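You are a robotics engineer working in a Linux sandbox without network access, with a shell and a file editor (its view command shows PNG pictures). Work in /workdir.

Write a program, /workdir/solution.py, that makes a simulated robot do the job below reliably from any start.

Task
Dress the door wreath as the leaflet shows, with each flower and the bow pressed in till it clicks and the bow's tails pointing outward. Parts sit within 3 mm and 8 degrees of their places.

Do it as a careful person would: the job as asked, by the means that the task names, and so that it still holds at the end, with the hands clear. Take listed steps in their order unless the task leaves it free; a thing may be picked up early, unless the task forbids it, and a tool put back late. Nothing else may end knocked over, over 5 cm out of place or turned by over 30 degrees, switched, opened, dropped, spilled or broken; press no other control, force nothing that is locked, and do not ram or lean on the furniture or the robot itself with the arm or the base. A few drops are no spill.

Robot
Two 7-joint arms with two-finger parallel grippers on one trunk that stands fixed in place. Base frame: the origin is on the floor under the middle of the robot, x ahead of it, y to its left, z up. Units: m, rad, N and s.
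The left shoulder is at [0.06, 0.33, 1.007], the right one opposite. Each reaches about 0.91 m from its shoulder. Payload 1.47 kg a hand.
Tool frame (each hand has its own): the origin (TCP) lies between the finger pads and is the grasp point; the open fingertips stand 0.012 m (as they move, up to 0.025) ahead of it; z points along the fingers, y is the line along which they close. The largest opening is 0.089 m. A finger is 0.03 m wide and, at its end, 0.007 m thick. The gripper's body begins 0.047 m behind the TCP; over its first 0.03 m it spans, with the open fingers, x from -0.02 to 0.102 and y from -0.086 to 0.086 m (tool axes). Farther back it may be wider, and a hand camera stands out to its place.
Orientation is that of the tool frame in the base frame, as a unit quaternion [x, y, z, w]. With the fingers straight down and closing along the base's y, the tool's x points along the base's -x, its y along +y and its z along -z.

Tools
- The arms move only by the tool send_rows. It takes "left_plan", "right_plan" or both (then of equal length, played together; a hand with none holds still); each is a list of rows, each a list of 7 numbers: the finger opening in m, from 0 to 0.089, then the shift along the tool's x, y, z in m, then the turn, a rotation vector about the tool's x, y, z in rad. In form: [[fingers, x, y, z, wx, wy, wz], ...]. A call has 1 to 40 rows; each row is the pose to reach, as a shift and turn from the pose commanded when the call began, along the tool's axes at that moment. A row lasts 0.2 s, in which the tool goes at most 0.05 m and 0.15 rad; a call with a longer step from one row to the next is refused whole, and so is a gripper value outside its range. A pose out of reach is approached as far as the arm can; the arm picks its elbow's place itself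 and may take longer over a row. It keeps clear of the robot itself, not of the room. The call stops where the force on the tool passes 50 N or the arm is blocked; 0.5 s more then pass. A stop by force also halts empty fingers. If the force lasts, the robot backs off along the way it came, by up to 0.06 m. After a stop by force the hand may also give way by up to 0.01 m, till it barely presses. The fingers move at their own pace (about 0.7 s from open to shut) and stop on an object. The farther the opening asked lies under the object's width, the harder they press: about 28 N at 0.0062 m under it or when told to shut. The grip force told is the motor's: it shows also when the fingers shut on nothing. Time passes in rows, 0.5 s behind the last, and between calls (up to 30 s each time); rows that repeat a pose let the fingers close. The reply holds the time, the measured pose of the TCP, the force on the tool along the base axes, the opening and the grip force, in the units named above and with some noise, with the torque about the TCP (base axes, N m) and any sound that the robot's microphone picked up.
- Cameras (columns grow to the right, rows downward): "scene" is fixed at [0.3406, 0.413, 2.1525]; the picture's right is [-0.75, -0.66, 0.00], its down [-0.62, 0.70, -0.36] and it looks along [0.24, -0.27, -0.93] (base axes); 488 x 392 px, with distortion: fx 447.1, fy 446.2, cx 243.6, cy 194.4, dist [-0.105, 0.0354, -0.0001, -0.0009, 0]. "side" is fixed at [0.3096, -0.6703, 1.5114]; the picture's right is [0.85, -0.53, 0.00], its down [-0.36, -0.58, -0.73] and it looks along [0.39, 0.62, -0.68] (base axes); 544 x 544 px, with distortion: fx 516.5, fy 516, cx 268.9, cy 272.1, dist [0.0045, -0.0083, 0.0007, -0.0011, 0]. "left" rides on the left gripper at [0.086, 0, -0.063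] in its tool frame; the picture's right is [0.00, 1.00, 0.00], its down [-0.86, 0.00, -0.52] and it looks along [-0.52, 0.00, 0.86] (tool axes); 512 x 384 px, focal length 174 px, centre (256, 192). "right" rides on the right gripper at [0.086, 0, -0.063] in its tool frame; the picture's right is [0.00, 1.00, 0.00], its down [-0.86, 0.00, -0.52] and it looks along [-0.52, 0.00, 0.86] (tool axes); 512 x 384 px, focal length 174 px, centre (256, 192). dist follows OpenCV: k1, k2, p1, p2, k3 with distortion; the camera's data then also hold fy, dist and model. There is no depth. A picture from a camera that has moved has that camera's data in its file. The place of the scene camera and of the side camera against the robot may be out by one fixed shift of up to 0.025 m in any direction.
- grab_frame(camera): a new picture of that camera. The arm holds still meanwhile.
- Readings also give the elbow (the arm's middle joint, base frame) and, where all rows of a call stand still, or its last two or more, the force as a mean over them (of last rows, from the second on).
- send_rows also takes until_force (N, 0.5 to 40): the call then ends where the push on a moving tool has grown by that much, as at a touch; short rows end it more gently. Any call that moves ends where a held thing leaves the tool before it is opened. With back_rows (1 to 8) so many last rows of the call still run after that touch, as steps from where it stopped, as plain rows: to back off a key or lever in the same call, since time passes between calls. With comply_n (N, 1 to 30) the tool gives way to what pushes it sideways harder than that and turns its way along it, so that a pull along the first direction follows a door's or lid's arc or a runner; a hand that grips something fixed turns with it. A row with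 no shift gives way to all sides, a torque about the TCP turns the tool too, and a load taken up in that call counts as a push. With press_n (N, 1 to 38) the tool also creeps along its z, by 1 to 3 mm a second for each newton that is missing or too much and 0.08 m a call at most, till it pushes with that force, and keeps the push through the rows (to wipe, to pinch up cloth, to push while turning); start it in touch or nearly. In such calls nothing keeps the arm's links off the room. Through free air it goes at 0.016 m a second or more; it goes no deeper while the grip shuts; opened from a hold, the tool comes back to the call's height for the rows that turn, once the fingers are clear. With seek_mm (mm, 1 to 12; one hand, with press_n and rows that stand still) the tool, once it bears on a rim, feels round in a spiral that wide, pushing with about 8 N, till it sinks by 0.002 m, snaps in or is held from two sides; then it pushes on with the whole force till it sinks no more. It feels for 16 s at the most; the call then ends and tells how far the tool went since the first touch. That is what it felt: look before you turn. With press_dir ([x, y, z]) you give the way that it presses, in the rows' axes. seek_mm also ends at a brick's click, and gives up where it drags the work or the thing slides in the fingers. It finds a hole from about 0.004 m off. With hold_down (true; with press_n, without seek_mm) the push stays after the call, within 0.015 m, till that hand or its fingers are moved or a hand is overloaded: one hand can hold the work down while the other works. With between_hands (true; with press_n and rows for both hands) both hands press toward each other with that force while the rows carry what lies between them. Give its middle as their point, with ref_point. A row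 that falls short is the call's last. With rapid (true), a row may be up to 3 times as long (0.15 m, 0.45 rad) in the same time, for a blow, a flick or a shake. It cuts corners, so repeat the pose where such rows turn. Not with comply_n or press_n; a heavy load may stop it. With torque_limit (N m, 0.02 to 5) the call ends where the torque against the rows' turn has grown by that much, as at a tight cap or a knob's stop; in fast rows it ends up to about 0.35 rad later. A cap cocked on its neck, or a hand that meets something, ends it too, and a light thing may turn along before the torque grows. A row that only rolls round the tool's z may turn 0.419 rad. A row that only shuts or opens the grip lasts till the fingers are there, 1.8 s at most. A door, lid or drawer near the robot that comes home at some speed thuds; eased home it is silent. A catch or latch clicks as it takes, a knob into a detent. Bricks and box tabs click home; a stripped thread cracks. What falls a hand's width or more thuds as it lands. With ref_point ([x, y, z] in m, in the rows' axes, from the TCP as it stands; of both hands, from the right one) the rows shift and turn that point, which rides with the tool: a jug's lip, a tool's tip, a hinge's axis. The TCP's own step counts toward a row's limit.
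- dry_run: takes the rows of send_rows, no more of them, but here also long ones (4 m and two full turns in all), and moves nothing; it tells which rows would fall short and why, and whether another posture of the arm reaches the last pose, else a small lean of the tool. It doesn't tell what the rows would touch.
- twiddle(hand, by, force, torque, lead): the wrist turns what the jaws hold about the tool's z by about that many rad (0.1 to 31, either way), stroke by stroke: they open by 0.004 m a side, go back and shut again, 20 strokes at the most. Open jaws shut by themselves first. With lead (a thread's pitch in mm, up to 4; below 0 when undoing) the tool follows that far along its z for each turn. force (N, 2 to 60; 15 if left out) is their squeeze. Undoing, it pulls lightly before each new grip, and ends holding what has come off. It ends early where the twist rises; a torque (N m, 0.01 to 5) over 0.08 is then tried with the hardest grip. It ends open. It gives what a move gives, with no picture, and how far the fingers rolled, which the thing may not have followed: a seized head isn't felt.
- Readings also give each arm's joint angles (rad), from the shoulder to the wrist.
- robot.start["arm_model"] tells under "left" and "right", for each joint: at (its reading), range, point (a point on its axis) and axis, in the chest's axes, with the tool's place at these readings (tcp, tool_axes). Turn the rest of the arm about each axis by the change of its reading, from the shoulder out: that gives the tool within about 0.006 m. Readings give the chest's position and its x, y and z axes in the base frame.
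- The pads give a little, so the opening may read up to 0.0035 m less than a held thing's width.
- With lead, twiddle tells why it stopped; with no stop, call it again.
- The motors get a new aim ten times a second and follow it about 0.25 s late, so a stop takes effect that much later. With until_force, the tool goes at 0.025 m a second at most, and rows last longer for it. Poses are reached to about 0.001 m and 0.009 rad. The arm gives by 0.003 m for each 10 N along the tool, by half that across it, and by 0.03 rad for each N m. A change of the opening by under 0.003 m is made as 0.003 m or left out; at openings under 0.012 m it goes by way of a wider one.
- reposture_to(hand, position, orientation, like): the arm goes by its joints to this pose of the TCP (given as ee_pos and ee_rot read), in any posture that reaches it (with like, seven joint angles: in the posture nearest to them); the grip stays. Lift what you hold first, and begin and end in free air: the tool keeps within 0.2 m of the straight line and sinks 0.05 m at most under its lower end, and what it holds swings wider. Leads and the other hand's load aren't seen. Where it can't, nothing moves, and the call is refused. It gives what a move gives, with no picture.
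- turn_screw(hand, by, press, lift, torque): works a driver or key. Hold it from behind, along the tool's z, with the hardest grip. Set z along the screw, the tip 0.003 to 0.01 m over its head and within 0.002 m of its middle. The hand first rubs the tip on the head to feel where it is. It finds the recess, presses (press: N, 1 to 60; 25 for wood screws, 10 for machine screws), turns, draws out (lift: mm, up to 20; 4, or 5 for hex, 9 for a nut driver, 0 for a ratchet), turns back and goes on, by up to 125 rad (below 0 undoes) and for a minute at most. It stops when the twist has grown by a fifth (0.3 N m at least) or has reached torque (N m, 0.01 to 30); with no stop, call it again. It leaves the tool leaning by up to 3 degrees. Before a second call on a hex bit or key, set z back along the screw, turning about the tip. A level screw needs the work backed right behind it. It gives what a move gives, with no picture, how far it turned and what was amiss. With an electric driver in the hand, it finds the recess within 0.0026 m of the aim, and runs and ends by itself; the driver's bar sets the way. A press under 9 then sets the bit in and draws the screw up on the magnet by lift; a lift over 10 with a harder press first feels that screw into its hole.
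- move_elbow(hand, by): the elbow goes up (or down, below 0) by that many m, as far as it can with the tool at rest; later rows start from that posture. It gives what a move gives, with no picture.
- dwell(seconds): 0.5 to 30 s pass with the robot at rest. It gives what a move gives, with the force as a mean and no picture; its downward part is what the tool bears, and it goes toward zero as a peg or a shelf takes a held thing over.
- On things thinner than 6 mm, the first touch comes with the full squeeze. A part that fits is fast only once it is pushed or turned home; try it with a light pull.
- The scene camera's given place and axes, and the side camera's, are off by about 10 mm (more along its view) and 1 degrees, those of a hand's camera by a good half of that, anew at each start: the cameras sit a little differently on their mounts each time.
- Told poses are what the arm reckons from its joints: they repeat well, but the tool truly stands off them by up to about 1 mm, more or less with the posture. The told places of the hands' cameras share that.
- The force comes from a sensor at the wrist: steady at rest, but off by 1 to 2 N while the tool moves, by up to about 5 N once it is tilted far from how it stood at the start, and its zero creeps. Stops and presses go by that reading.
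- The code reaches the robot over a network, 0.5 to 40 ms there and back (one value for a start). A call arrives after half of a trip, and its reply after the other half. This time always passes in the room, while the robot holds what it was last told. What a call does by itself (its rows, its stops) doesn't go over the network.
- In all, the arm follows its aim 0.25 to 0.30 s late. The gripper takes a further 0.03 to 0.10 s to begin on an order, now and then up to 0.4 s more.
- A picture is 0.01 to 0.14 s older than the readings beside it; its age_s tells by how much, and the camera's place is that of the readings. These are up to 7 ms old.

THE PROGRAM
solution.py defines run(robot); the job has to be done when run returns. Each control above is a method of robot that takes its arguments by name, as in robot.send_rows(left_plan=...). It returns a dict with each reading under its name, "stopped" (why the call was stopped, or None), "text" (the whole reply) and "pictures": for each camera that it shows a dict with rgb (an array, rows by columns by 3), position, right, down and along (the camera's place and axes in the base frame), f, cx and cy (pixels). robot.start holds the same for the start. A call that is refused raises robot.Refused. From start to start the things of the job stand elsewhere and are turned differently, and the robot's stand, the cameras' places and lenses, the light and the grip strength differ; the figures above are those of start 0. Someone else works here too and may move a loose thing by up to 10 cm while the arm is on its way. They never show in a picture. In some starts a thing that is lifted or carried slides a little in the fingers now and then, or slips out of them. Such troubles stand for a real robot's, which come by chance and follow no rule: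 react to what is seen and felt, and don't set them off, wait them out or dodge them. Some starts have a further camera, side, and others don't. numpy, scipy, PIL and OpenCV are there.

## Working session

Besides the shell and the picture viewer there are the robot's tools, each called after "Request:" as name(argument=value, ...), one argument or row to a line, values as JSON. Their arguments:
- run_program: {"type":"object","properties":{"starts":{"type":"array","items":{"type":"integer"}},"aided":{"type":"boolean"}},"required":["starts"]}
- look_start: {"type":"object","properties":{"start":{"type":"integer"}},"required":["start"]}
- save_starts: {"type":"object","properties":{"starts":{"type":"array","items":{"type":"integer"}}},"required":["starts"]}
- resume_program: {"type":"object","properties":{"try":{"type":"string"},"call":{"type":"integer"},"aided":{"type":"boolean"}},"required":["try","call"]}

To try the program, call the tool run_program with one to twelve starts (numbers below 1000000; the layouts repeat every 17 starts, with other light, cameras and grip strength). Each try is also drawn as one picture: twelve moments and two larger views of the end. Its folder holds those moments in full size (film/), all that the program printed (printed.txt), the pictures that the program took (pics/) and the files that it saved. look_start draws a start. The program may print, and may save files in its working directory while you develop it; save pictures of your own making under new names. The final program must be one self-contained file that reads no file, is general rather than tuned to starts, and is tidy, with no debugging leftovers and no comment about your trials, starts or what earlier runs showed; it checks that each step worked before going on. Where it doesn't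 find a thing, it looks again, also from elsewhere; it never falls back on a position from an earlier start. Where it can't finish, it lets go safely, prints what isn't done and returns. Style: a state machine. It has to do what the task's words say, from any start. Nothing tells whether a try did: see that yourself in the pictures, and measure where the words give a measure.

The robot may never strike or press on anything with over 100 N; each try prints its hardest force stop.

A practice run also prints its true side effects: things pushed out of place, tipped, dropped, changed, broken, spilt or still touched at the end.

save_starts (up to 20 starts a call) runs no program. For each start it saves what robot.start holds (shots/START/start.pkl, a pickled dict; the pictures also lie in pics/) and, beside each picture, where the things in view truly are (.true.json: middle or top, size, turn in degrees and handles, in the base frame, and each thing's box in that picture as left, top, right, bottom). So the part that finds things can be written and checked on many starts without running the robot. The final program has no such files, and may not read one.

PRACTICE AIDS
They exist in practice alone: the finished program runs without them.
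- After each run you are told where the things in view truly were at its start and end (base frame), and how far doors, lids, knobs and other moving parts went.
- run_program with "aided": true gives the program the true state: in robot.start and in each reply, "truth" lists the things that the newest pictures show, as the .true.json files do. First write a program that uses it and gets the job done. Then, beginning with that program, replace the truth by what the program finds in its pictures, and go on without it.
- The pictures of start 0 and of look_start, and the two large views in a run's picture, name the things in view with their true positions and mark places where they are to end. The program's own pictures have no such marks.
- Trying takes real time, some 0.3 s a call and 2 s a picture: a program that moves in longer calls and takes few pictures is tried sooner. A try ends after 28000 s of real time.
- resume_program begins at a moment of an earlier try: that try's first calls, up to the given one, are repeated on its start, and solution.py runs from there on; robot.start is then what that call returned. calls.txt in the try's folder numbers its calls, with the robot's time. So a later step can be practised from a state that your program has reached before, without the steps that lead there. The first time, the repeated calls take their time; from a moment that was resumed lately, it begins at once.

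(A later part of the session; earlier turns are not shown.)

```bash
cd /workdir && cat sol/80_job.py
```

```text
# ---------------------------------------------------------------------------- the job

# Places to look over the table from, as (x, y on the arm's side, z, twist and pitch in degrees).
SURVEYS = [
    [(0.50, 0.52, 1.0, 0, 40), (0.50, 0.28, 1.0, 0, 40), (0.50, 0.04, 1.0, 0, 40)],
    [(0.66, 0.60, 0.96, 0, 32), (0.68, 0.40, 0.96, 0, 32), (0.68, 0.20, 0.96, 0, 32), (0.52, 0.08, 0.96, 0, 25)],
    [(0.50, 0.58, 0.94, 30, 20), (0.50, 0.40, 0.94, 0, 15), (0.50, 0.22, 0.94, 0, 15), (0.66, 0.06, 0.94, -40, 30)],
]
# Calibration pictures are taken in unlike postures of the arm, so that each joint's error shows.
# With each posture go places: twist and pitch in degrees, distance, and how far short they aim.
CALIBRATION = [
    ((-2.0, -0.6, 2.3, 1.8, 0.7, 0.7, -0.4), [(65, 30, 0.2, 0.03), (-40, 0, 0.2, 0.05), (0, 42, 0.2, 0.03)]),
    ((2.6, -0.7, -2.0, 1.8, -0.9, 0.9, 0.5), [(40, 0, 0.2, 0.05), (-65, 30, 0.2, 0.03), (0, 25, 0.17, 0.06)]),
    ((-0.2, 0.6, 0.8, 1.8, -0.7, 0.8, 0.4), [(65, 30, 0.2, 0.03), (40, 0, 0.2, 0.05), (-65, 30, 0.2, 0.03)]),
]
SIGHTS = rad([70, 82, 60, 70])      # the bearings along which a held part is looked at, try by try
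MOST_STATES = 70            # to go through for one part
GOOD_MATCH = 0.45
# Where to try a part round the measured place of its socket.
TAPS = [radius * heading(k * 2 * np.pi / count) for radius, count in ((0.0014, 6), (0.0028, 12)) for k in range(count)]


class State(Enum):
    PREPARE = auto()        # find the wreath and calibrate both hand cameras on it
    NEXT = auto()           # take the leaflet's next line
    SEARCH = auto()         # find a part of that kind
    INSPECT = auto()        # see from close by how it lies
    PICK = auto()
    MEASURE = auto()        # see with the other hand how it sits in the fingers
    STAGE = auto()          # lay it down in the wreath's middle, to take it in a better way
    INSERT = auto()
    CHECK = auto()          # see that it stands in its socket
    ALIGN = auto()          # turn the bow's tails outward
    PRESS = auto()
    TICK = auto()           # tick the line off
    REVIEW = auto()         # look over the finished wreath
    RECOVER = auto()
    FINISH = auto()
    END = auto()


@dataclass
class Step:
    """A line of the leaflet, and how far the work on it has come."""
    kind: Kind
    socket: int
    spot: np.ndarray = None         # the rough place of its head
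    part: np.ndarray = None         # its pose where it rests
    relief: Relief = None           # what is round it there
    held: np.ndarray = None         # its pose in the tool frame
    portrait: View = None           # the holder's picture of it when that pose was measured
    states: int = 0
    troubles: int = 0
    searches: int = 0
    stagings: int = 0
    measurings: int = 0             # since it was picked
    taps: int = 0
    alignings: int = 0
    pressings: int = 0
    clicks: int = None              # how many had been heard before it went in


class Job:
    def __init__(self, robot):
        self.link = Link(robot)
        self.arms = [Arm(self.link, "left"), Arm(self.link, "right")]
        self.wreaths = {}
        self.placed, self.shortfalls = [], []
        self.step = Step(*LEAFLET[0])
        self.overviews, self.visited = [], []

    def run(self):
        state = State.PREPARE
        while state is not State.END:
            self.step.states += 1
            if self.step.states > MOST_STATES:
                state = State.FINISH
            try:
                state = getattr(self, state.name.lower())()
            except Trouble as trouble:
                print(f"{self.step.kind.name}, {state.name.lower()}: {trouble}")
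                self.step.troubles += 1
                state = State.RECOVER

    # ------------------------------------------------------------------------ helpers

    @property
    def wreath(self):
        return self.wreaths[self.arm]

    def other(self, arm):
        return self.arms[1 - self.arms.index(arm)]

    def take(self, arm):
        """Work with this arm, with the other one out of its way."""
        self.other(arm).park()
        self.arm = arm

    def taker(self, spot):
        """The arm that is best placed to take a part from this spot to the step's socket."""
        top = self.wreath.top(self.step.socket)
        return min(self.arms, key=lambda arm: apart(spot, arm.shoulder) + 0.3 * apart(top, arm.shoulder))

    def survey(self, arm, places):
        self.take(arm)
        views = []
        for x, y, z, twist, pitch in places:
            arm.travel(arm.within_reach(pose([x, y * arm.sign, z], attitude(rad(twist) * arm.sign, rad(pitch)))), within=0.02)
            views.append(arm.look())
        return views

    def spots(self, views):
        """Loose parts of the wanted kind in these pictures."""
        kind = self.step.kind
        found = [entry for view in views for entry in spot_parts(view, kind, self.wreath.table)]
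        taken = [(self.wreath.top(socket), other.radius + 0.008) for other, socket in self.placed
                 if other is not COLLAR or kind is COLLAR]
        return [(spot, clear) for spot, clear in found if all(apart(spot, top) > reach for top, reach in taken)]

    def close_up(self, target, back, side):
        arm, azimuth = self.arm, self.arm.azimuth(target)
        pitch = rad(np.interp(apart(target, arm.shoulder), [0.7, 0.85], [20, 42]))
        aim = target - back * heading(azimuth) + side * heading(azimuth + np.pi / 2)
        arm.travel(arm.viewpoint(aim, 0.15, attitude(azimuth, pitch), self.wreath.table + 0.11), within=0.01)
        return arm.look()

    def round_socket(self):
        return Relief(self.wreath.top(self.step.socket), self.wreath, self.placed)

    def placings(self):
        step = self.step
        return plan_placings(self.arm, step.kind, step.held, self.arm.gap + 0.002, self.wreath, step.socket, self.round_socket())

    def can_place(self):
        """Whether the held part can go to its socket without being laid down and taken anew."""
        placings = self.placings()
        return bool(placings) and (placings[0].cost < DETOUR or self.step.stagings > 0)

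    def clicked(self):
        return self.step.clicks is not None and self.link.clicks > self.step.clicks

    def beside(self):
        return [(kind, self.wreath.seated(kind, socket)) for kind, socket in self.placed]

    def stands_in_socket(self, views):
        """Whether these pictures show the step's part upright in its socket; if so, note its pose."""
        step = self.step
        seated = carry(self.wreath.seated(step.kind, step.socket), step.kind.head)
        fit = fit_resting(views, step.kind, seated, self.beside(), tilting=False)
        head = carry(fit.part, step.kind.head)
        proud = head[2] - seated[2]
        if fit.overlaps().min() < GOOD_MATCH or not -0.005 < proud < 0.55 * step.kind.seat:
            return False
        if apart(fit.part[:3, 3], self.wreath.top(step.socket)) > 0.005:
            return False
        step.part, step.spot = fit.part, head
        return True

    def once_in_socket(self):
        """What is next for a part that stands in its socket."""
        step = self.step
        if step.kind is BOW and step.alignings < 4:
            if abs(self.tails_error()) > rad(6 if step.pressings or step.alignings > 1 else 3):
                return State.ALIGN
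        if step.kind is COLLAR or self.clicked() or step.pressings > 2:
            return State.TICK
        return State.PRESS

    def tails_error(self):
        return wrapped(self.wreath.outward(self.step.socket) - bearing(self.step.part[:3, 0]))

    def sight(self, placing):
        """Find the step's socket with the hand turned as it will be, and follow any move of the wreath."""
        arm, socket = self.arm, self.step.socket
        lifted = moved(placing.tool, 0.045 * UP)
        empty = np.setdiff1d(np.arange(SOCKETS), [filled for kind, filled in self.placed if kind is not COLLAR])
        for aside, play in ((0, 0), (rad(12), 0.003), (rad(-12), 0.006)):
            slant = np.clip(attitude_angles(lifted[:3, :3])[1], rad(-5), rad(20)) + aside
            line = lifted[:3, :3] @ [-np.sin(slant), 0, np.cos(slant)]
            span = self.wreath.top(socket) - carry(lifted, CAMERA_MOUNT[:3, 3])
            arm.travel(arm.within_reach(moved(lifted, span - line * span[2] / line[2]), 0.004), within=0.01)
            view = arm.look()
            top = sight_socket(view, align_sockets(view, self.wreath, empty, play, 0.2, 0).top(socket), 0.004)
            if top is not None:
                break
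        else:
            raise Trouble("its socket is not to be seen")
        spin = wrapped(bearing(top - self.wreath.centre) - self.wreath.outward(socket))
        shift = top - replace(self.wreath, angle=self.wreath.angle + spin).top(socket)
        for wreath in self.wreaths.values():
            wreath.centre, wreath.angle = wreath.centre + shift, wreath.angle + spin

    def rise(self, height=APPROACH):
        self.arm.move(self.arm.within_reach(moved(self.arm.pose, height * UP), 0.0005), step=0.012, within=np.inf)

    def let_go(self):
        self.arm.set_gap(self.arm.gap + 0.002 + RELEASE)
        self.step.held = None
        self.rise()

    def seize(self, grasps):
        """Take the part by the first of these grasps that the arm can do; False if the part has gone."""
        arm, step = self.arm, self.step
        for grasp in grasps[:4]:
            if arm.get_to(grasp.above(), grasp.tool):
                break
        else:
            raise Trouble("there is no way to take it")
        arm.set_gap(grasp.opening)
        if Window(arm.look(), step.kind, carry(step.part, step.kind.head)).overlap(step.part) < 0.3:
            raise Trouble("it is no longer where it was seen")
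        arm.move(grasp.above(), within=0.001)
        if arm.feel(grasp.tool):
            if arm.miss(grasp.tool) > 0.0035:
                raise Trouble("the fingers met something on the way down")
            arm.move(moved(arm.pose, 0.001 * UP))
        if not arm.grip(grasp.hold):
            arm.set_gap(grasp.opening)
            raise Trouble("the fingers did not get hold of it")
        step.held, step.measurings = np.linalg.inv(arm.pose) @ step.part, 0

    def lower(self, mouth, depth):
        """Try the held part in its socket from this pose; tell whether it went in, else lift it off."""
        arm = self.arm
        arm.move(moved(mouth, 0.004 * UP), step=0.01, within=0.0005)
        free = np.array(arm.read("contact_force"))
        for _ in range(4):
            touched = mouth[2, 3] - arm.pose[2, 3] < 0.003 and arm.feel(moved(mouth, -0.0035 * UP), 3.0, 0.0004)
            touched = touched or arm.feel(moved(mouth, -depth * UP), 3.1, 0.0008)
            sunk = mouth[2, 3] - arm.pose[2, 3]
            if not touched:
                return True
            push = (arm.read("contact_force") - free) * [1, 1, 0]
            if sunk < 0 or np.linalg.norm(push) < 0.6:
                break
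            mouth = moved(mouth, 0.0006 * unit(push))       # it binds: give way
        if sunk > 0.0055 and not self.has_slid(0.6):
            return True
        arm.move(moved(arm.pose, (sunk + 0.004) * UP), step=0.003)
        return False

    def has_slid(self, least_likeness):
        step = self.step
        return likeness(step.kind, step.held, step.portrait, self.arm.look()) < least_likeness

    def lay_down(self):
        """Lay the held part in the wreath's middle, turned so that it can be taken well."""
        arm, step = self.arm, self.step
        spot = self.wreath.centre - 0.02 * heading(arm.azimuth(self.wreath.centre))
        spot[2] = self.wreath.table + PLATE_HEIGHT
        relief = Relief(spot, self.wreath, self.placed)

        def whole_cost(setdown):
            cost, _, resting = setdown
            again = best_grasps(self.taker(spot), step.kind, resting, relief, self.wreath, step.socket, self.round_socket())
            return cost + (again[0][0] if again else 3 * DETOUR)

        for _, tool, resting in sorted(plan_setdowns(arm, step.kind, step.held, arm.gap, spot, relief), key=whole_cost)[:4]:
            if arm.get_to(moved(tool, 0.02 * UP), tool):
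                arm.feel(moved(tool, -0.002 * UP), step=0.001)
                self.let_go()
                step.spot = carry(resting, step.kind.head)
                return
        raise Trouble("there is no way to lay it down")

    # ------------------------------------------------------------------------ states

    def prepare(self):
        for arm in self.arms:
            if arm in self.wreaths:
                continue
            views = self.survey(arm, SURVEYS[self.step.troubles % len(SURVEYS)])
            rough = next(filter(None, map(find_wreath, reversed(views))), None)
            if rough is None:
                raise Trouble("the wreath is not to be seen")
            azimuth, shots = arm.azimuth(rough.centre), []
            high = arm.viewpoint(rough.centre, 0.24, attitude(azimuth, rad(20)), NOMINAL_TABLE + 0.17)
            for posture, places in CALIBRATION:
                arm.travel(high, within=0.02)
                arm.reposture(high, np.array(posture))
                shots.append(arm.look())
                for twist, pitch, distance, short in places:
                    aim, rotation = rough.centre - short * heading(azimuth), attitude(azimuth + rad(twist), rad(pitch))
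                    arm.travel(arm.viewpoint(aim, distance, rotation, NOMINAL_TABLE + 0.1), within=0.02)
                    shots.append(arm.look())
            arm.told_offset = np.median([shot.told_offset for shot in shots], axis=0)
            wreath = calibrate(arm, shots, rough)
            if wreath is None:
                raise Trouble("the sockets are not clear in the pictures")
            self.wreaths[arm] = wreath
            self.overviews += views
        return State.NEXT

    def next(self):
        left = [line for line in LEAFLET if line not in self.placed]
        if not left:
            return State.REVIEW
        self.step = Step(*left[0])
        return State.SEARCH

    def search(self):
        step = self.step
        side = np.sign(np.sin(self.wreath.outward(step.socket) + 0.1))

        def far_side(spot):
            return (spot[1] - self.wreath.centre[1]) * side < -0.1

        while True:
            spots = [(spot, clear - far_side(spot)) for spot, clear in self.spots(self.overviews)
                     if all(kind is not step.kind or apart(spot, place) > 0.03 for kind, place in self.visited)]
            if spots:
                step.spot, merit = max(spots, key=lambda entry: entry[1])
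                if not far_side(step.spot) or step.searches:
                    self.visited.append((step.kind, step.spot))
                    return State.INSPECT
            if step.searches > 2 * len(SURVEYS):
                return State.FINISH
            places = SURVEYS[step.searches % len(SURVEYS)]
            step.searches += 1
            self.overviews = [view for arm in sorted(self.arms, key=lambda arm: arm.sign * side) for view in self.survey(arm, places)]
            self.visited = []

    def inspect(self):
        step = self.step
        self.take(self.taker(step.spot))
        self.arm.set_gap(OPEN)
        views = [self.close_up(step.spot, 0.07, 0)]
        near = [(clear - 5 * apart(spot, step.spot), spot) for spot, clear in self.spots(views) if apart(spot, step.spot) < 0.14]
        if near:
            step.spot = max(near, key=lambda entry: entry[0])[1]
        views += [self.close_up(step.spot, 0, side) for side in (0.07, -0.07)]
        if apart(step.spot, self.wreath.top(step.socket)) < 0.02 and self.stands_in_socket(views):
            return self.once_in_socket()
        fit = fit_resting(views, step.kind, step.spot, self.beside())
        if fit.overlaps().min() < GOOD_MATCH:
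            near = [spot for spot, _ in self.spots(views[-1:]) if 0.015 < apart(spot, step.spot) < 0.14]
            step.spot = min(near, key=lambda spot: apart(spot, step.spot), default=None)
            raise Trouble("the close pictures do not show it")
        step.part, step.spot = fit.part, carry(fit.part, step.kind.head)
        self.visited.append((step.kind, step.spot))
        step.relief = Relief(step.spot, self.wreath, self.placed)
        step.relief.add_seen(views, step.kind, step.part)
        return State.PICK

    def pick(self):
        step = self.step
        ranked = best_grasps(self.arm, step.kind, step.part, step.relief, self.wreath, step.socket, self.round_socket())
        self.seize([grasp for _, grasp in ranked])
        self.rise()
        return State.MEASURE if self.can_place() else State.STAGE

    def measure(self):
        arm, watcher, step = self.arm, self.other(self.arm), self.step
        if step.measurings == len(SIGHTS):
            return State.STAGE
        x, y, _ = self.wreath.centre        # the other hand looks past the wreath's green collars
        station = np.array([x - 0.12, arm.sign * max(0.1, arm.sign * y + 0.06), self.wreath.table + 0.146])
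        sight, dip, least_match = SIGHTS[step.measurings] * arm.sign, rad(22), GOOD_MATCH - 0.06 * step.measurings
        step.measurings += 1
        eye = station - 0.15 * (np.cos(dip) * heading(sight) - np.sin(dip) * UP)
        rotation = attitude(sight, rad(61))
        raised = dip * (step.kind is not COLLAR)
        shots = []
        for turned in (attitude(sight, np.clip(stem_pitch(step.held) - raised, -rad(20), rad(20))),
                       attitude(sight - arm.sign * np.pi / 2, rad(15), -arm.sign * raised)):
            arm.travel(pose(station - turned @ carry(step.held, step.kind.head), turned))
            if not shots:
                watcher.set_gap(0)
                watcher.travel(pose(eye - rotation @ CAMERA_MOUNT[:3, 3], rotation), within=0.01)
                step.portrait = arm.look()
                shots.append((step.portrait, step.portrait.tool))
            shots.append((watcher.look(), moved(arm.pose, self.wreaths[watcher].centre - self.wreath.centre)))
        held, overlaps = fit_held(step.kind, step.held, arm.gap, shots)
        watcher.park()
        if np.median(overlaps) > least_match:
            step.held = held
        if overlaps[1:].min() < least_match:
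            raise Trouble("it is not clear how it sits in the fingers")
        return State.INSERT if self.can_place() else State.STAGE

    def stage(self):
        self.step.stagings += 1
        self.lay_down()
        return State.INSPECT

    def insert(self):
        arm, step = self.arm, self.step
        for placing in self.placings()[:1]:
            self.sight(placing)
        for placing in self.placings()[:4]:
            mouth = placing.tool
            if arm.get_to(moved(mouth, 0.025 * UP), moved(mouth, -placing.depth * UP)):
                break
        else:
            raise Trouble("there is no way to its socket")
        arm.move(moved(mouth, 0.01 * UP), step=0.01)
        before, step.portrait = step.portrait, arm.look()
        if likeness(step.kind, step.held, before, step.portrait) < 0.35 and step.measurings == 1:
            raise Trouble("it has slid in the fingers on the way")
        step.clicks, offset = self.link.clicks, np.zeros(3)
        for _ in range(7):
            if self.lower(moved(mouth, offset), placing.depth):
                self.let_go()
                step.spot = carry(self.wreath.seated(step.kind, step.socket), step.kind.head)
                return State.CHECK
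            if self.has_slid(0.75):
                raise Trouble("it has slid in the fingers at the socket")
            offset = TAPS[step.taps % len(TAPS)]
            step.taps += 1
        raise Trouble("it did not go into its socket")

    def check(self):
        self.arm.set_gap(OPEN)
        if self.stands_in_socket([self.close_up(self.step.spot, 0.02, side) for side in (0.05, -0.05)]):
            return self.once_in_socket()
        if self.clicked():
            return State.TICK
        raise Trouble("it does not stand in its socket")

    def align(self):
        arm, step = self.arm, self.step
        relief, stem = self.round_socket(), pose(step.part[:3, 3])
        step.alignings += 1
        turns = np.array([stem @ pose(rotation=turn(UP * angle)) @ np.linalg.inv(stem)
                          for angle in np.linspace(0, self.tails_error(), 13)])

        def cost(grasp):
            tools = turns @ grasp.tool
            positions, rotations = tools[:, :3, 3], tools[:, :3, :3]
            points = hand_points(grasp.hold.width, grasp.hold.width + RELEASE)
            blocked = relief.clearance(positions, rotations, points).min() < 0.001
            return np.inf if blocked else grasp.cost + reach_cost(arm, positions, rotations, APPROACH).max()

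        ranked = sorted(((cost(grasp), grasp) for grasp in plan_grasps(arm, BOW, step.part, relief)), key=lambda entry: entry[0])
        self.seize([grasp for cost, grasp in ranked if np.isfinite(cost)])
        arm.move(*(turns @ arm.pose))
        self.let_go()
        return State.CHECK

    def press(self):
        arm, step = self.arm, self.step
        top = carry(self.wreath.seated(step.kind, step.socket), step.kind.height * UP)
        top[:2] = step.part[:2, 3]
        hover = UP * max(0.008, step.part[2, 3] + step.kind.height + 0.006 - top[2])
        twist = self.wreath.angle if step.kind is BOW else arm.azimuth(top)      # between the bow's loops
        for pitch in rad(np.arange(0, 56, 5)):
            rotation = attitude(twist, pitch)
            lowest = rotation @ [-0.011 * (pitch > 0), 0, fingertip(0) - 0.004] - 0.004 * UP
            touch = pose(top - lowest, rotation)
            if arm.slack(touch[:3, 3] - 0.015 * UP, rotation[:, 2]) > 0.008:
                break
        arm.set_gap(0)
        if not arm.get_to(moved(touch, hover), moved(touch, -0.01 * UP)):
            raise Trouble("there is no way to press it")
        if step.clicks is None:
            step.clicks = self.link.clicks
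        step.pressings += 1
        for force in (17, 20, 24) if step.kind is BOW else (8, 11, 14):
            touched = arm.feel(moved(touch, -0.018 * UP), force, 0.001)
            arm.move(moved(touch, 0.006 * UP), step=0.01)
            if self.clicked() or not touched:
                break
        if not self.clicked():
            raise Trouble("it did not click")
        return State.CHECK if step.kind is BOW else State.TICK

    def tick(self):
        step = self.step
        self.placed.append((step.kind, step.socket))
        if step.kind is not COLLAR and not self.clicked():
            self.shortfalls.append(f"the {step.kind.name} on socket {step.socket} has not clicked")
        if step.kind is BOW and abs(self.tails_error()) > rad(8):
            self.shortfalls.append("the bow's tails do not point outward")
        return State.NEXT

    def review(self):
        self.arm.set_gap(OPEN)
        view = self.close_up(self.wreath.centre + 0.08 * UP, 0.02, 0)
        for kind, socket in self.placed:
            if kind is not COLLAR:
                head = carry(self.wreath.seated(kind, socket), kind.head)
                if not any(apart(spot, head) < 0.015 for spot, _ in spot_parts(view, kind, head[2] - 0.026)):
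                    self.shortfalls.append(f"the {kind.name} on socket {socket} does not show in the last look")
        return State.FINISH

    def recover(self):
        if len(self.wreaths) < len(self.arms):
            return State.PREPARE
        step = self.step
        if (step.kind, step.socket) in self.placed:
            return State.FINISH
        if step.held is not None and not self.arm.holds():
            step.spot = carry(self.arm.pose @ step.held, step.kind.head)
            step.spot[2], step.held = self.wreath.table + 0.025, None
        self.other(self.arm).park()
        self.rise()
        if step.held is not None:
            return State.MEASURE
        if self.clicked():          # it is fast now, and pulling at it would lift the wreath
            return State.CHECK if step.kind is BOW else State.TICK
        return State.SEARCH if step.spot is None else State.INSPECT

    def finish(self):
        tasks = [self.other(self.arm).park, self.arm.park]
        if self.step.held is not None and self.arm.holds():
            tasks.insert(1, self.lay_down)
        for task in tasks:
            try:
                task()
            except Trouble as trouble:
                print(f"While withdrawing: {trouble}")
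        self.shortfalls += [f"socket {socket} lacks its {kind.name}"
                            for kind, socket in LEAFLET if (kind, socket) not in self.placed]
        print("Not done: " + "; ".join(self.shortfalls) if self.shortfalls else "The wreath is dressed.")
        return State.END


def run(robot):
    Job(robot).run()
```

```bash
cd /workdir && cat sol/30_view.py sol/40_wreath.py sol/50_parts.py
```

```text
# ---------------------------------------------------------------------------- pictures

# Hue range in degrees, and the saturations between which a pixel fades into the colour.
COLOURS = {
    "green": (72, 150, 0.12, 0.34),
    "red": (-8, 15, 0.12, 0.52),
    "pink": (-48, -3, 0.10, 0.32),
    "purple": (240, 310, 0.10, 0.32),
    "blue": (203, 238, 0.16, 0.52),
    "yellow": (39, 70, 0.18, 0.66),
    "amber": (36, 56, 0.25, 0.66),
    "brown": (20, 41, 0.14, 0.28),
    "wood": (21, 39, 0.16, 0.38),
    "loop": (-25, 10, 0.06, 0.24),
}
LOOK_ALIKE = ({"red", "pink"}, {"yellow", "amber"}, {"green"}, {"purple"})


def ramp(value, low, high):
    return np.clip((value - low) / (high - low), 0, 1)


def shade(rgb, colour):
    """How much, from 0 to 1, each pixel has of a colour."""
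    hue, saturation, value = cv2.split(cv2.cvtColor(rgb, cv2.COLOR_RGB2HSV))
    if colour == "white":
        return ramp(saturation, 0.35, 0.15) * ramp(value, 0.15, 0.3)
    first, last, faint, full = COLOURS[colour]
    off = np.abs((hue - (first + last) / 2 + 180) % 360 - 180) - (last - first) / 2
    return ramp(off, 3, -3) * ramp(saturation, faint, full) * ramp(saturation * value, 0.02, 0.05)


def blackness(rgb):
    """1 where a picture shows the black fingers, or nothing."""
    brightest = rgb.max(-1)
    return ((brightest < 0.33) & (np.ptp(rgb, axis=-1) < 0.02 + 0.1 * brightest)).astype(np.float32)


def disc(radius):
    return cv2.getStructuringElement(cv2.MORPH_ELLIPSE, (2 * radius + 1,) * 2)


def summit(image):
    """The row and column of an image's highest inner cell, to a fraction of a cell."""
    inner = image[1:-1, 1:-1]
    i, j = np.add(np.unravel_index(inner.argmax(), inner.shape), 1)
    fine = [(a - c) / min(2 * (a - 2 * b + c), -1e-9) for a, b, c in (image[i - 1:i + 2, j], image[i, j - 1:j + 2])]
    return np.array([i, j]) + np.clip(fine, -1, 1)


class Chart:
    """A level grid of points round a centre, for looking at a plane from straight above."""

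    def __init__(self, centre, half, cell):
        self.centre, self.cell = np.array(centre, float), cell
        self.half = np.round(np.broadcast_to(half, 2) / cell).astype(int)
        self.points = self.point(np.moveaxis(np.indices(2 * self.half + 1), 0, -1))

    def point(self, index):
        level = (np.asarray(index) - self.half) * self.cell
        return self.centre + np.concatenate([level, np.zeros_like(level[..., :1])], -1)

    def index(self, points):
        return (points[..., :2] - self.centre[:2]) / self.cell + self.half

    def lookup(self, image, points):
        index = np.clip(np.round(self.index(points)).astype(int), 0, 2 * self.half)
        return image[index[..., 0], index[..., 1]]

    def rings(self, image, *bands):
        """For each cell, the weighted sum of the image's means over bands (inner, outer, weight)."""
        size = int(max(outer for _, outer, _ in bands) / self.cell) + 2
        radius = np.hypot(*np.mgrid[-size:size + 1, -size:size + 1]) * self.cell
        kernel = 0
        for inner, outer, weight in bands:
            band = ramp(np.minimum(radius - inner if inner else 1, outer - radius), -self.cell, self.cell)
            kernel = kernel + weight * band / band.sum()
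        return cv2.filter2D(image, -1, kernel.astype(np.float32))


class View:
    """A picture from a hand camera, white-balanced, with the pose that it was taken from."""
    HAND_ROW = 325          # from here down the picture shows only the hand

    def __init__(self, picture, arm):
        told = pose(picture["position"], np.array([picture[k] for k in ("right", "down", "along")]).T)
        self.arm, self.joints, self.told = arm, arm.joints, told @ np.linalg.inv(CAMERA_MOUNT)
        self.told_offset = arm.read("ee_pos") - self.told[:3, 3]
        self.focal, self.middle = picture["f"], np.array([picture["cx"], picture["cy"]], float)
        rgb = cv2.GaussianBlur(picture["rgb"].astype(np.float32), (0, 0), 0.5)
        sample = rgb[:250:3, ::3].reshape(-1, 3)
        bright = sample[sample.min(1) >= np.percentile(sample.min(1), 60)]
        self.rgb = rgb / np.maximum(np.median(bright, axis=0), 1)

    @property
    def tool(self):
        return self.arm.corrected(moved(self.told, self.arm.told_offset), self.joints)

    @property
    def camera(self):
        return self.tool @ self.arm.mount

    def project(self, points):
        local = carry(np.linalg.inv(self.camera), points)
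        return local[..., :2] / np.maximum(local[..., 2:], 1e-3) * self.focal + self.middle

    def sample(self, points):
        """The picture's colours at a grid of points; black where it does not show them."""
        pixels = self.project(points).astype(np.float32)
        return cv2.remap(self.rgb[:self.HAND_ROW], pixels[..., 0], pixels[..., 1], cv2.INTER_LINEAR)


# ---------------------------------------------------------------------------- the wreath

SOCKETS = 13                        # counted anticlockwise from the hanging loop
COLLARED = (1, 4, 8, 11)            # these stand higher than the others
SOCKET_STEP = 2 * np.pi / SOCKETS
SOCKET_RISE, COLLAR_RISE = 0.028, 0.004
NOMINAL_TABLE = 0.74


@dataclass
class Wreath:
    """The wreath as one arm sees it.  It can turn round its fixed middle."""
    centre: np.ndarray              # at the height of the socket tops
    angle: float                    # toward the hanging loop
    radius: float = 0.12

    @property
    def table(self):
        return self.centre[2] - SOCKET_RISE

    def outward(self, socket):
        return self.angle + (np.asarray(socket) + 0.5) * SOCKET_STEP

    def top(self, socket):
        rise = COLLAR_RISE * np.isin(socket, COLLARED)
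        return self.centre + self.radius * heading(self.outward(socket)) + np.multiply.outer(rise, UP)

    def seated(self, kind, socket):
        """The pose that a part ends in."""
        return pose(self.top(socket) - kind.seat * UP, turn(UP * self.outward(socket)))


def loop_angle(view, centre):
    """The direction of the hanging loop from the wreath's middle, or None."""
    chart = Chart(centre - 0.012 * UP, 0.21, 0.0015)
    match = chart.rings(shade(view.sample(chart.points), "loop"),
                        (0.008, 0.016, 1.0), (0, 0.005, -1.0), (0.020, 0.027, -1.5))
    angles = rad(np.arange(0.0, 360.0))
    scores = np.max([chart.lookup(match, chart.centre + r * heading(angles))
                     for r in np.arange(0.150, 0.170, 0.002)], axis=0)
    return wrapped(angles[scores.argmax()]) if scores.max() > 0.1 else None


def find_wreath(view):
    """The wreath's rough place from one picture, or None."""
    chart = Chart([0.72, 0.0, NOMINAL_TABLE + 0.02], (0.4, 0.6), 0.003)
    match = chart.rings(shade(view.sample(chart.points), "brown"),
                        (0.098, 0.138, 1.0), (0, 0.07, -1.0), (0.158, 0.17, -0.5))
    if match.max() < 0.5:
        return None
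    centre = chart.point(np.unravel_index(match.argmax(), match.shape))
    centre[2] = NOMINAL_TABLE + SOCKET_RISE
    angle = loop_angle(view, centre)
    return None if angle is None else Wreath(centre, angle)


def socket_match(view, chart):
    """How much each cell looks like the middle of a socket's brass rim."""
    rgb = view.sample(chart.points)
    brass = 0.5 * (rgb[..., 0] + rgb[..., 1]) - 0.7 * rgb[..., 2]
    return chart.rings(brass, (0.0037, 0.0064, 1.0), (0, 0.0034, -0.6), (0.0068, 0.0082, -0.4))


def sight_socket(view, guess, reach):
    """The top of a socket within `reach` of a guess at its height, or None."""
    chart = Chart(guess, reach + 0.009, 0.0004)
    pixel = view.project(guess)
    if np.any(np.abs(pixel - view.middle) > view.middle - 12):
        return None
    match = socket_match(view, chart)
    match[np.linalg.norm(chart.points - guess, axis=-1) > reach + 0.001] = 0
    top = chart.point(summit(match))
    return top if match.max() > 0.06 and apart(top, guess) < reach else None


def align_sockets(view, wreath, sockets, shift, spin, stretch):
    """The wreath, shifted, turned and scaled within these bounds to lie on the sockets seen."""
    chart = Chart(wreath.centre + 0.001 * UP, 0.16, 0.0006)
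    match = cv2.GaussianBlur(cv2.dilate(np.clip(socket_match(view, chart), 0, 0.25), np.ones((3, 3))), (0, 0), 1.5)
    steps = np.arange(-shift, shift + 1e-6, 0.0015)
    shifts = np.array([(x, y, 0) for x in steps for y in steps])
    best = (-1, wreath)
    for change, scale in product(np.arange(-spin, spin + 1e-6, 0.01), np.arange(-stretch, stretch + 1e-6, 0.01)):
        trial = Wreath(wreath.centre, wreath.angle + change, wreath.radius * (1 + scale))
        scores = chart.lookup(match, trial.top(sockets) + shifts[:, None]).sum(1)
        if scores.max() > best[0]:
            best = (scores.max(), Wreath(wreath.centre + shifts[scores.argmax()], trial.angle, trial.radius))
    return best[1]


def calibrate(arm, views, wreath):
    """Fit the arm's errors and the wreath's place to the sockets in several pictures.

    The unknowns are the shift and turn of the camera on its mount, the errors of the joints,
    and the wreath's centre, angle and radius.
    """
    def adopt(x):
        arm.mount, arm.joint_errors = CAMERA_MOUNT @ pose(x[:3], turn(x[3:6])), x[6:13]
        return Wreath(x[13:16], x[16], x[17])

    def errors(x):
        tops = adopt(x).top(every)
        return np.r_[(np.array([view.project(tops) for view in views]) - pixels)[seen].ravel(), (x - start) / leeway]

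    every = np.arange(SOCKETS)
    x = start = np.r_[np.zeros(13), wreath.centre, wreath.angle, wreath.radius]
    leeway = np.r_[[0.04] * 3, [0.05] * 3, [0.012] * 7, [1.0] * 4, 0.0005]
    adopt(x)
    guesses = [align_sockets(view, wreath, every, 0.027, 0.1, 0.08) for view in views]
    for reach in (0.004, 0.003, 0.002):
        pixels = np.full((len(views), SOCKETS, 2), np.nan)
        for n, k in product(range(len(views)), every):
            top = sight_socket(views[n], guesses[n].top(k), reach)
            if top is not None:
                pixels[n, k] = views[n].project(top)
        seen = np.isfinite(pixels[..., 0])
        if seen.mean() < 0.4:
            return None
        fit = least_squares(errors, x, loss="cauchy" if reach < 0.004 else "soft_l1", f_scale=0.4, x_scale=0.001)
        x = fit.x
        guesses = [adopt(x)] * len(views)
    misses = np.hypot(*fit.fun[:2 * seen.sum()].reshape(-1, 2).T)
    return guesses[0] if np.sum(misses < 0.7) > 0.4 * seen.size else None

# ---------------------------------------------------------------------------- the parts

@dataclass(eq=False)
class Hold:
    """A way to pinch a part."""
    height: float                   # of the pinch, on the stem's line
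    width: float
    across: np.ndarray = None       # the line that the fingers close along; None: any, square to the stem
    floor: float = None             # the fingertips stay above this height of the part
    depth: float = 0.007            # how far the fingertips best reach past the pinch
    skew: float = rad(12)           # how far the fingers may close off that line
    force: float = 4.0              # the fingers stop closing once they press harder than this


@dataclass(eq=False)
class Kind:
    """A kind of part.  Its frame has the origin at the foot and z up the stem."""
    name: str
    colours: tuple                  # the first is the colour that it is found by
    pieces: list                    # convex pieces: (points, index of the colour or None)
    head: np.ndarray                # the middle of the first colour
    patch: float                    # the radius that this colour covers
    radius: float
    height: float
    holds: list
    lean: float = 0.0               # its tilt when it lies on its side
    round: bool = True              # whether it looks the same when turned about its stem
    seat: float = 0.020             # how far its foot ends below the top of the socket

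    @property
    def points(self):
        return np.concatenate([points for points, _ in self.pieces])


def lathe(*profile):
    """Points on rings, given as (radius, height) in mm."""
    circle = heading(np.arange(20) * np.pi / 10)
    return 0.001 * np.concatenate([r * circle + h * UP for r, h in profile])


def mirrored(points):
    """A piece given in mm, and its mirror image across the part's x axis."""
    return [0.001 * np.array(points) * [1, side, 1] for side in (1, -1)]


STEM, CALYX = lathe((2.2, 0), (2.8, 1), (2.8, 20)), lathe((6, 20), (10.5, 25))


def gerbera(colour):
    petals, core = lathe((11, 25), (26.4, 27.2), (26.4, 28.7), (18, 32)), lathe((6.4, 33.3), (4, 35.3))
    return Kind(f"{colour} gerbera", (colour, "green"), [(STEM, 1), (CALYX, 1), (petals, 0), (core, None)],
                0.029 * UP, 0.025, 0.027, 0.036, [Hold(0.0275, 0.0515)], rad(47))


def rose(colour):
    petals = lathe((9, 24), (14.9, 28.2), (16.2, 33.6), (16.2, 38.9), (13.9, 42.8))
    return Kind(f"{colour} rose", (colour, "green"), [(STEM, 1), (lathe((4.5, 20), (8, 24)), 1), (petals, 0)],
                0.034 * UP, 0.016, 0.018, 0.044, [Hold(0.034, 0.0352, depth=0.009, skew=rad(35))], rad(63))


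def daisy():
    petals, core = lathe((11, 25), (21.5, 26.8), (21.5, 28.3), (15, 31)), lathe((6.6, 33.1), (4, 35.5))
    return Kind("daisy", ("amber", "green"), [(STEM, 1), (CALYX, 1), (petals, None), (core, 0)],
                0.034 * UP, 0.0063, 0.023, 0.036, [Hold(0.0275, 0.0433)], rad(53))


def collar():
    leaf = np.concatenate(mirrored([(10, 2.8, 1.7), (22, 7.6, 3), (31, 8.5, 3), (36, 7.1, 2.5), (39.1, 2, 2.5)]))
    pieces = [(leaf @ turn(UP * k * 2 * np.pi / 7).T, 0) for k in range(7)]
    pieces += [(lathe((9.6, 0), (9.6, 10)), 0), (lathe((6.6, 7.1)), None)]
    return Kind("collar", ("green",), pieces, 0.003 * UP, 0.033, 0.039, 0.010,
                [Hold(0.0085, 0.0215, floor=0.0036, depth=0.004, skew=rad(6), force=15)], round=False, seat=0.011)


def bow():
    """The tails point along its x axis."""
    loop = [(x * side, y, z) for side in (1, -1)
            for x, y, z in [(4.3, 6, 26), (4.3, 6, 33), (9, 22, 24.8), (9, 22, 38.5), (12.1, 29.5, 31)]]
    tail = [(5, 0, 24.9), (5, 7.7, 24.9), (31.8, 12.7, 24.2)]
    blue = mirrored(loop) + mirrored(tail + [(37.4, 7.2, 24.2)]) + mirrored(tail + [(32.6, 20.3, 24.2)])
    blue.append(0.001 * np.array(list(product((-6.3, 6.3), (-6, 6), (23, 36.6)))))
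    holds = [Hold(0.031, 0.0595, np.array([0.0, 1, 0]), skew=rad(15)),
             Hold(0.032, 0.015, np.array([1.0, 0, 0]), floor=0.027, depth=0.004, skew=rad(15))]
    return Kind("bow", ("blue", "green"), [(points, 0) for points in blue] + [(STEM, 1), (lathe((5, 20), (7, 23)), 1)],
                np.array([0.005, 0, 0.029]), 0.03, 0.036, 0.038, holds, rad(33), round=False)


COLLAR, DAISY, BOW = collar(), daisy(), bow()
YELLOW, RED, PINK, PURPLE = gerbera("yellow"), gerbera("red"), rose("pink"), rose("purple")
KINDS = (COLLAR, YELLOW, RED, PINK, PURPLE, DAISY, BOW)

# The leaflet, step by step: what goes on which socket.
LEAFLET = [(COLLAR, 1), (COLLAR, 4), (COLLAR, 11), (COLLAR, 8),
           (YELLOW, 11), (RED, 8), (YELLOW, 1), (RED, 4),
           (PINK, 2), (PURPLE, 5), (PINK, 10), (PURPLE, 7),
           (DAISY, 12), (DAISY, 9), (DAISY, 0), (DAISY, 3),
           (BOW, 6)]
```

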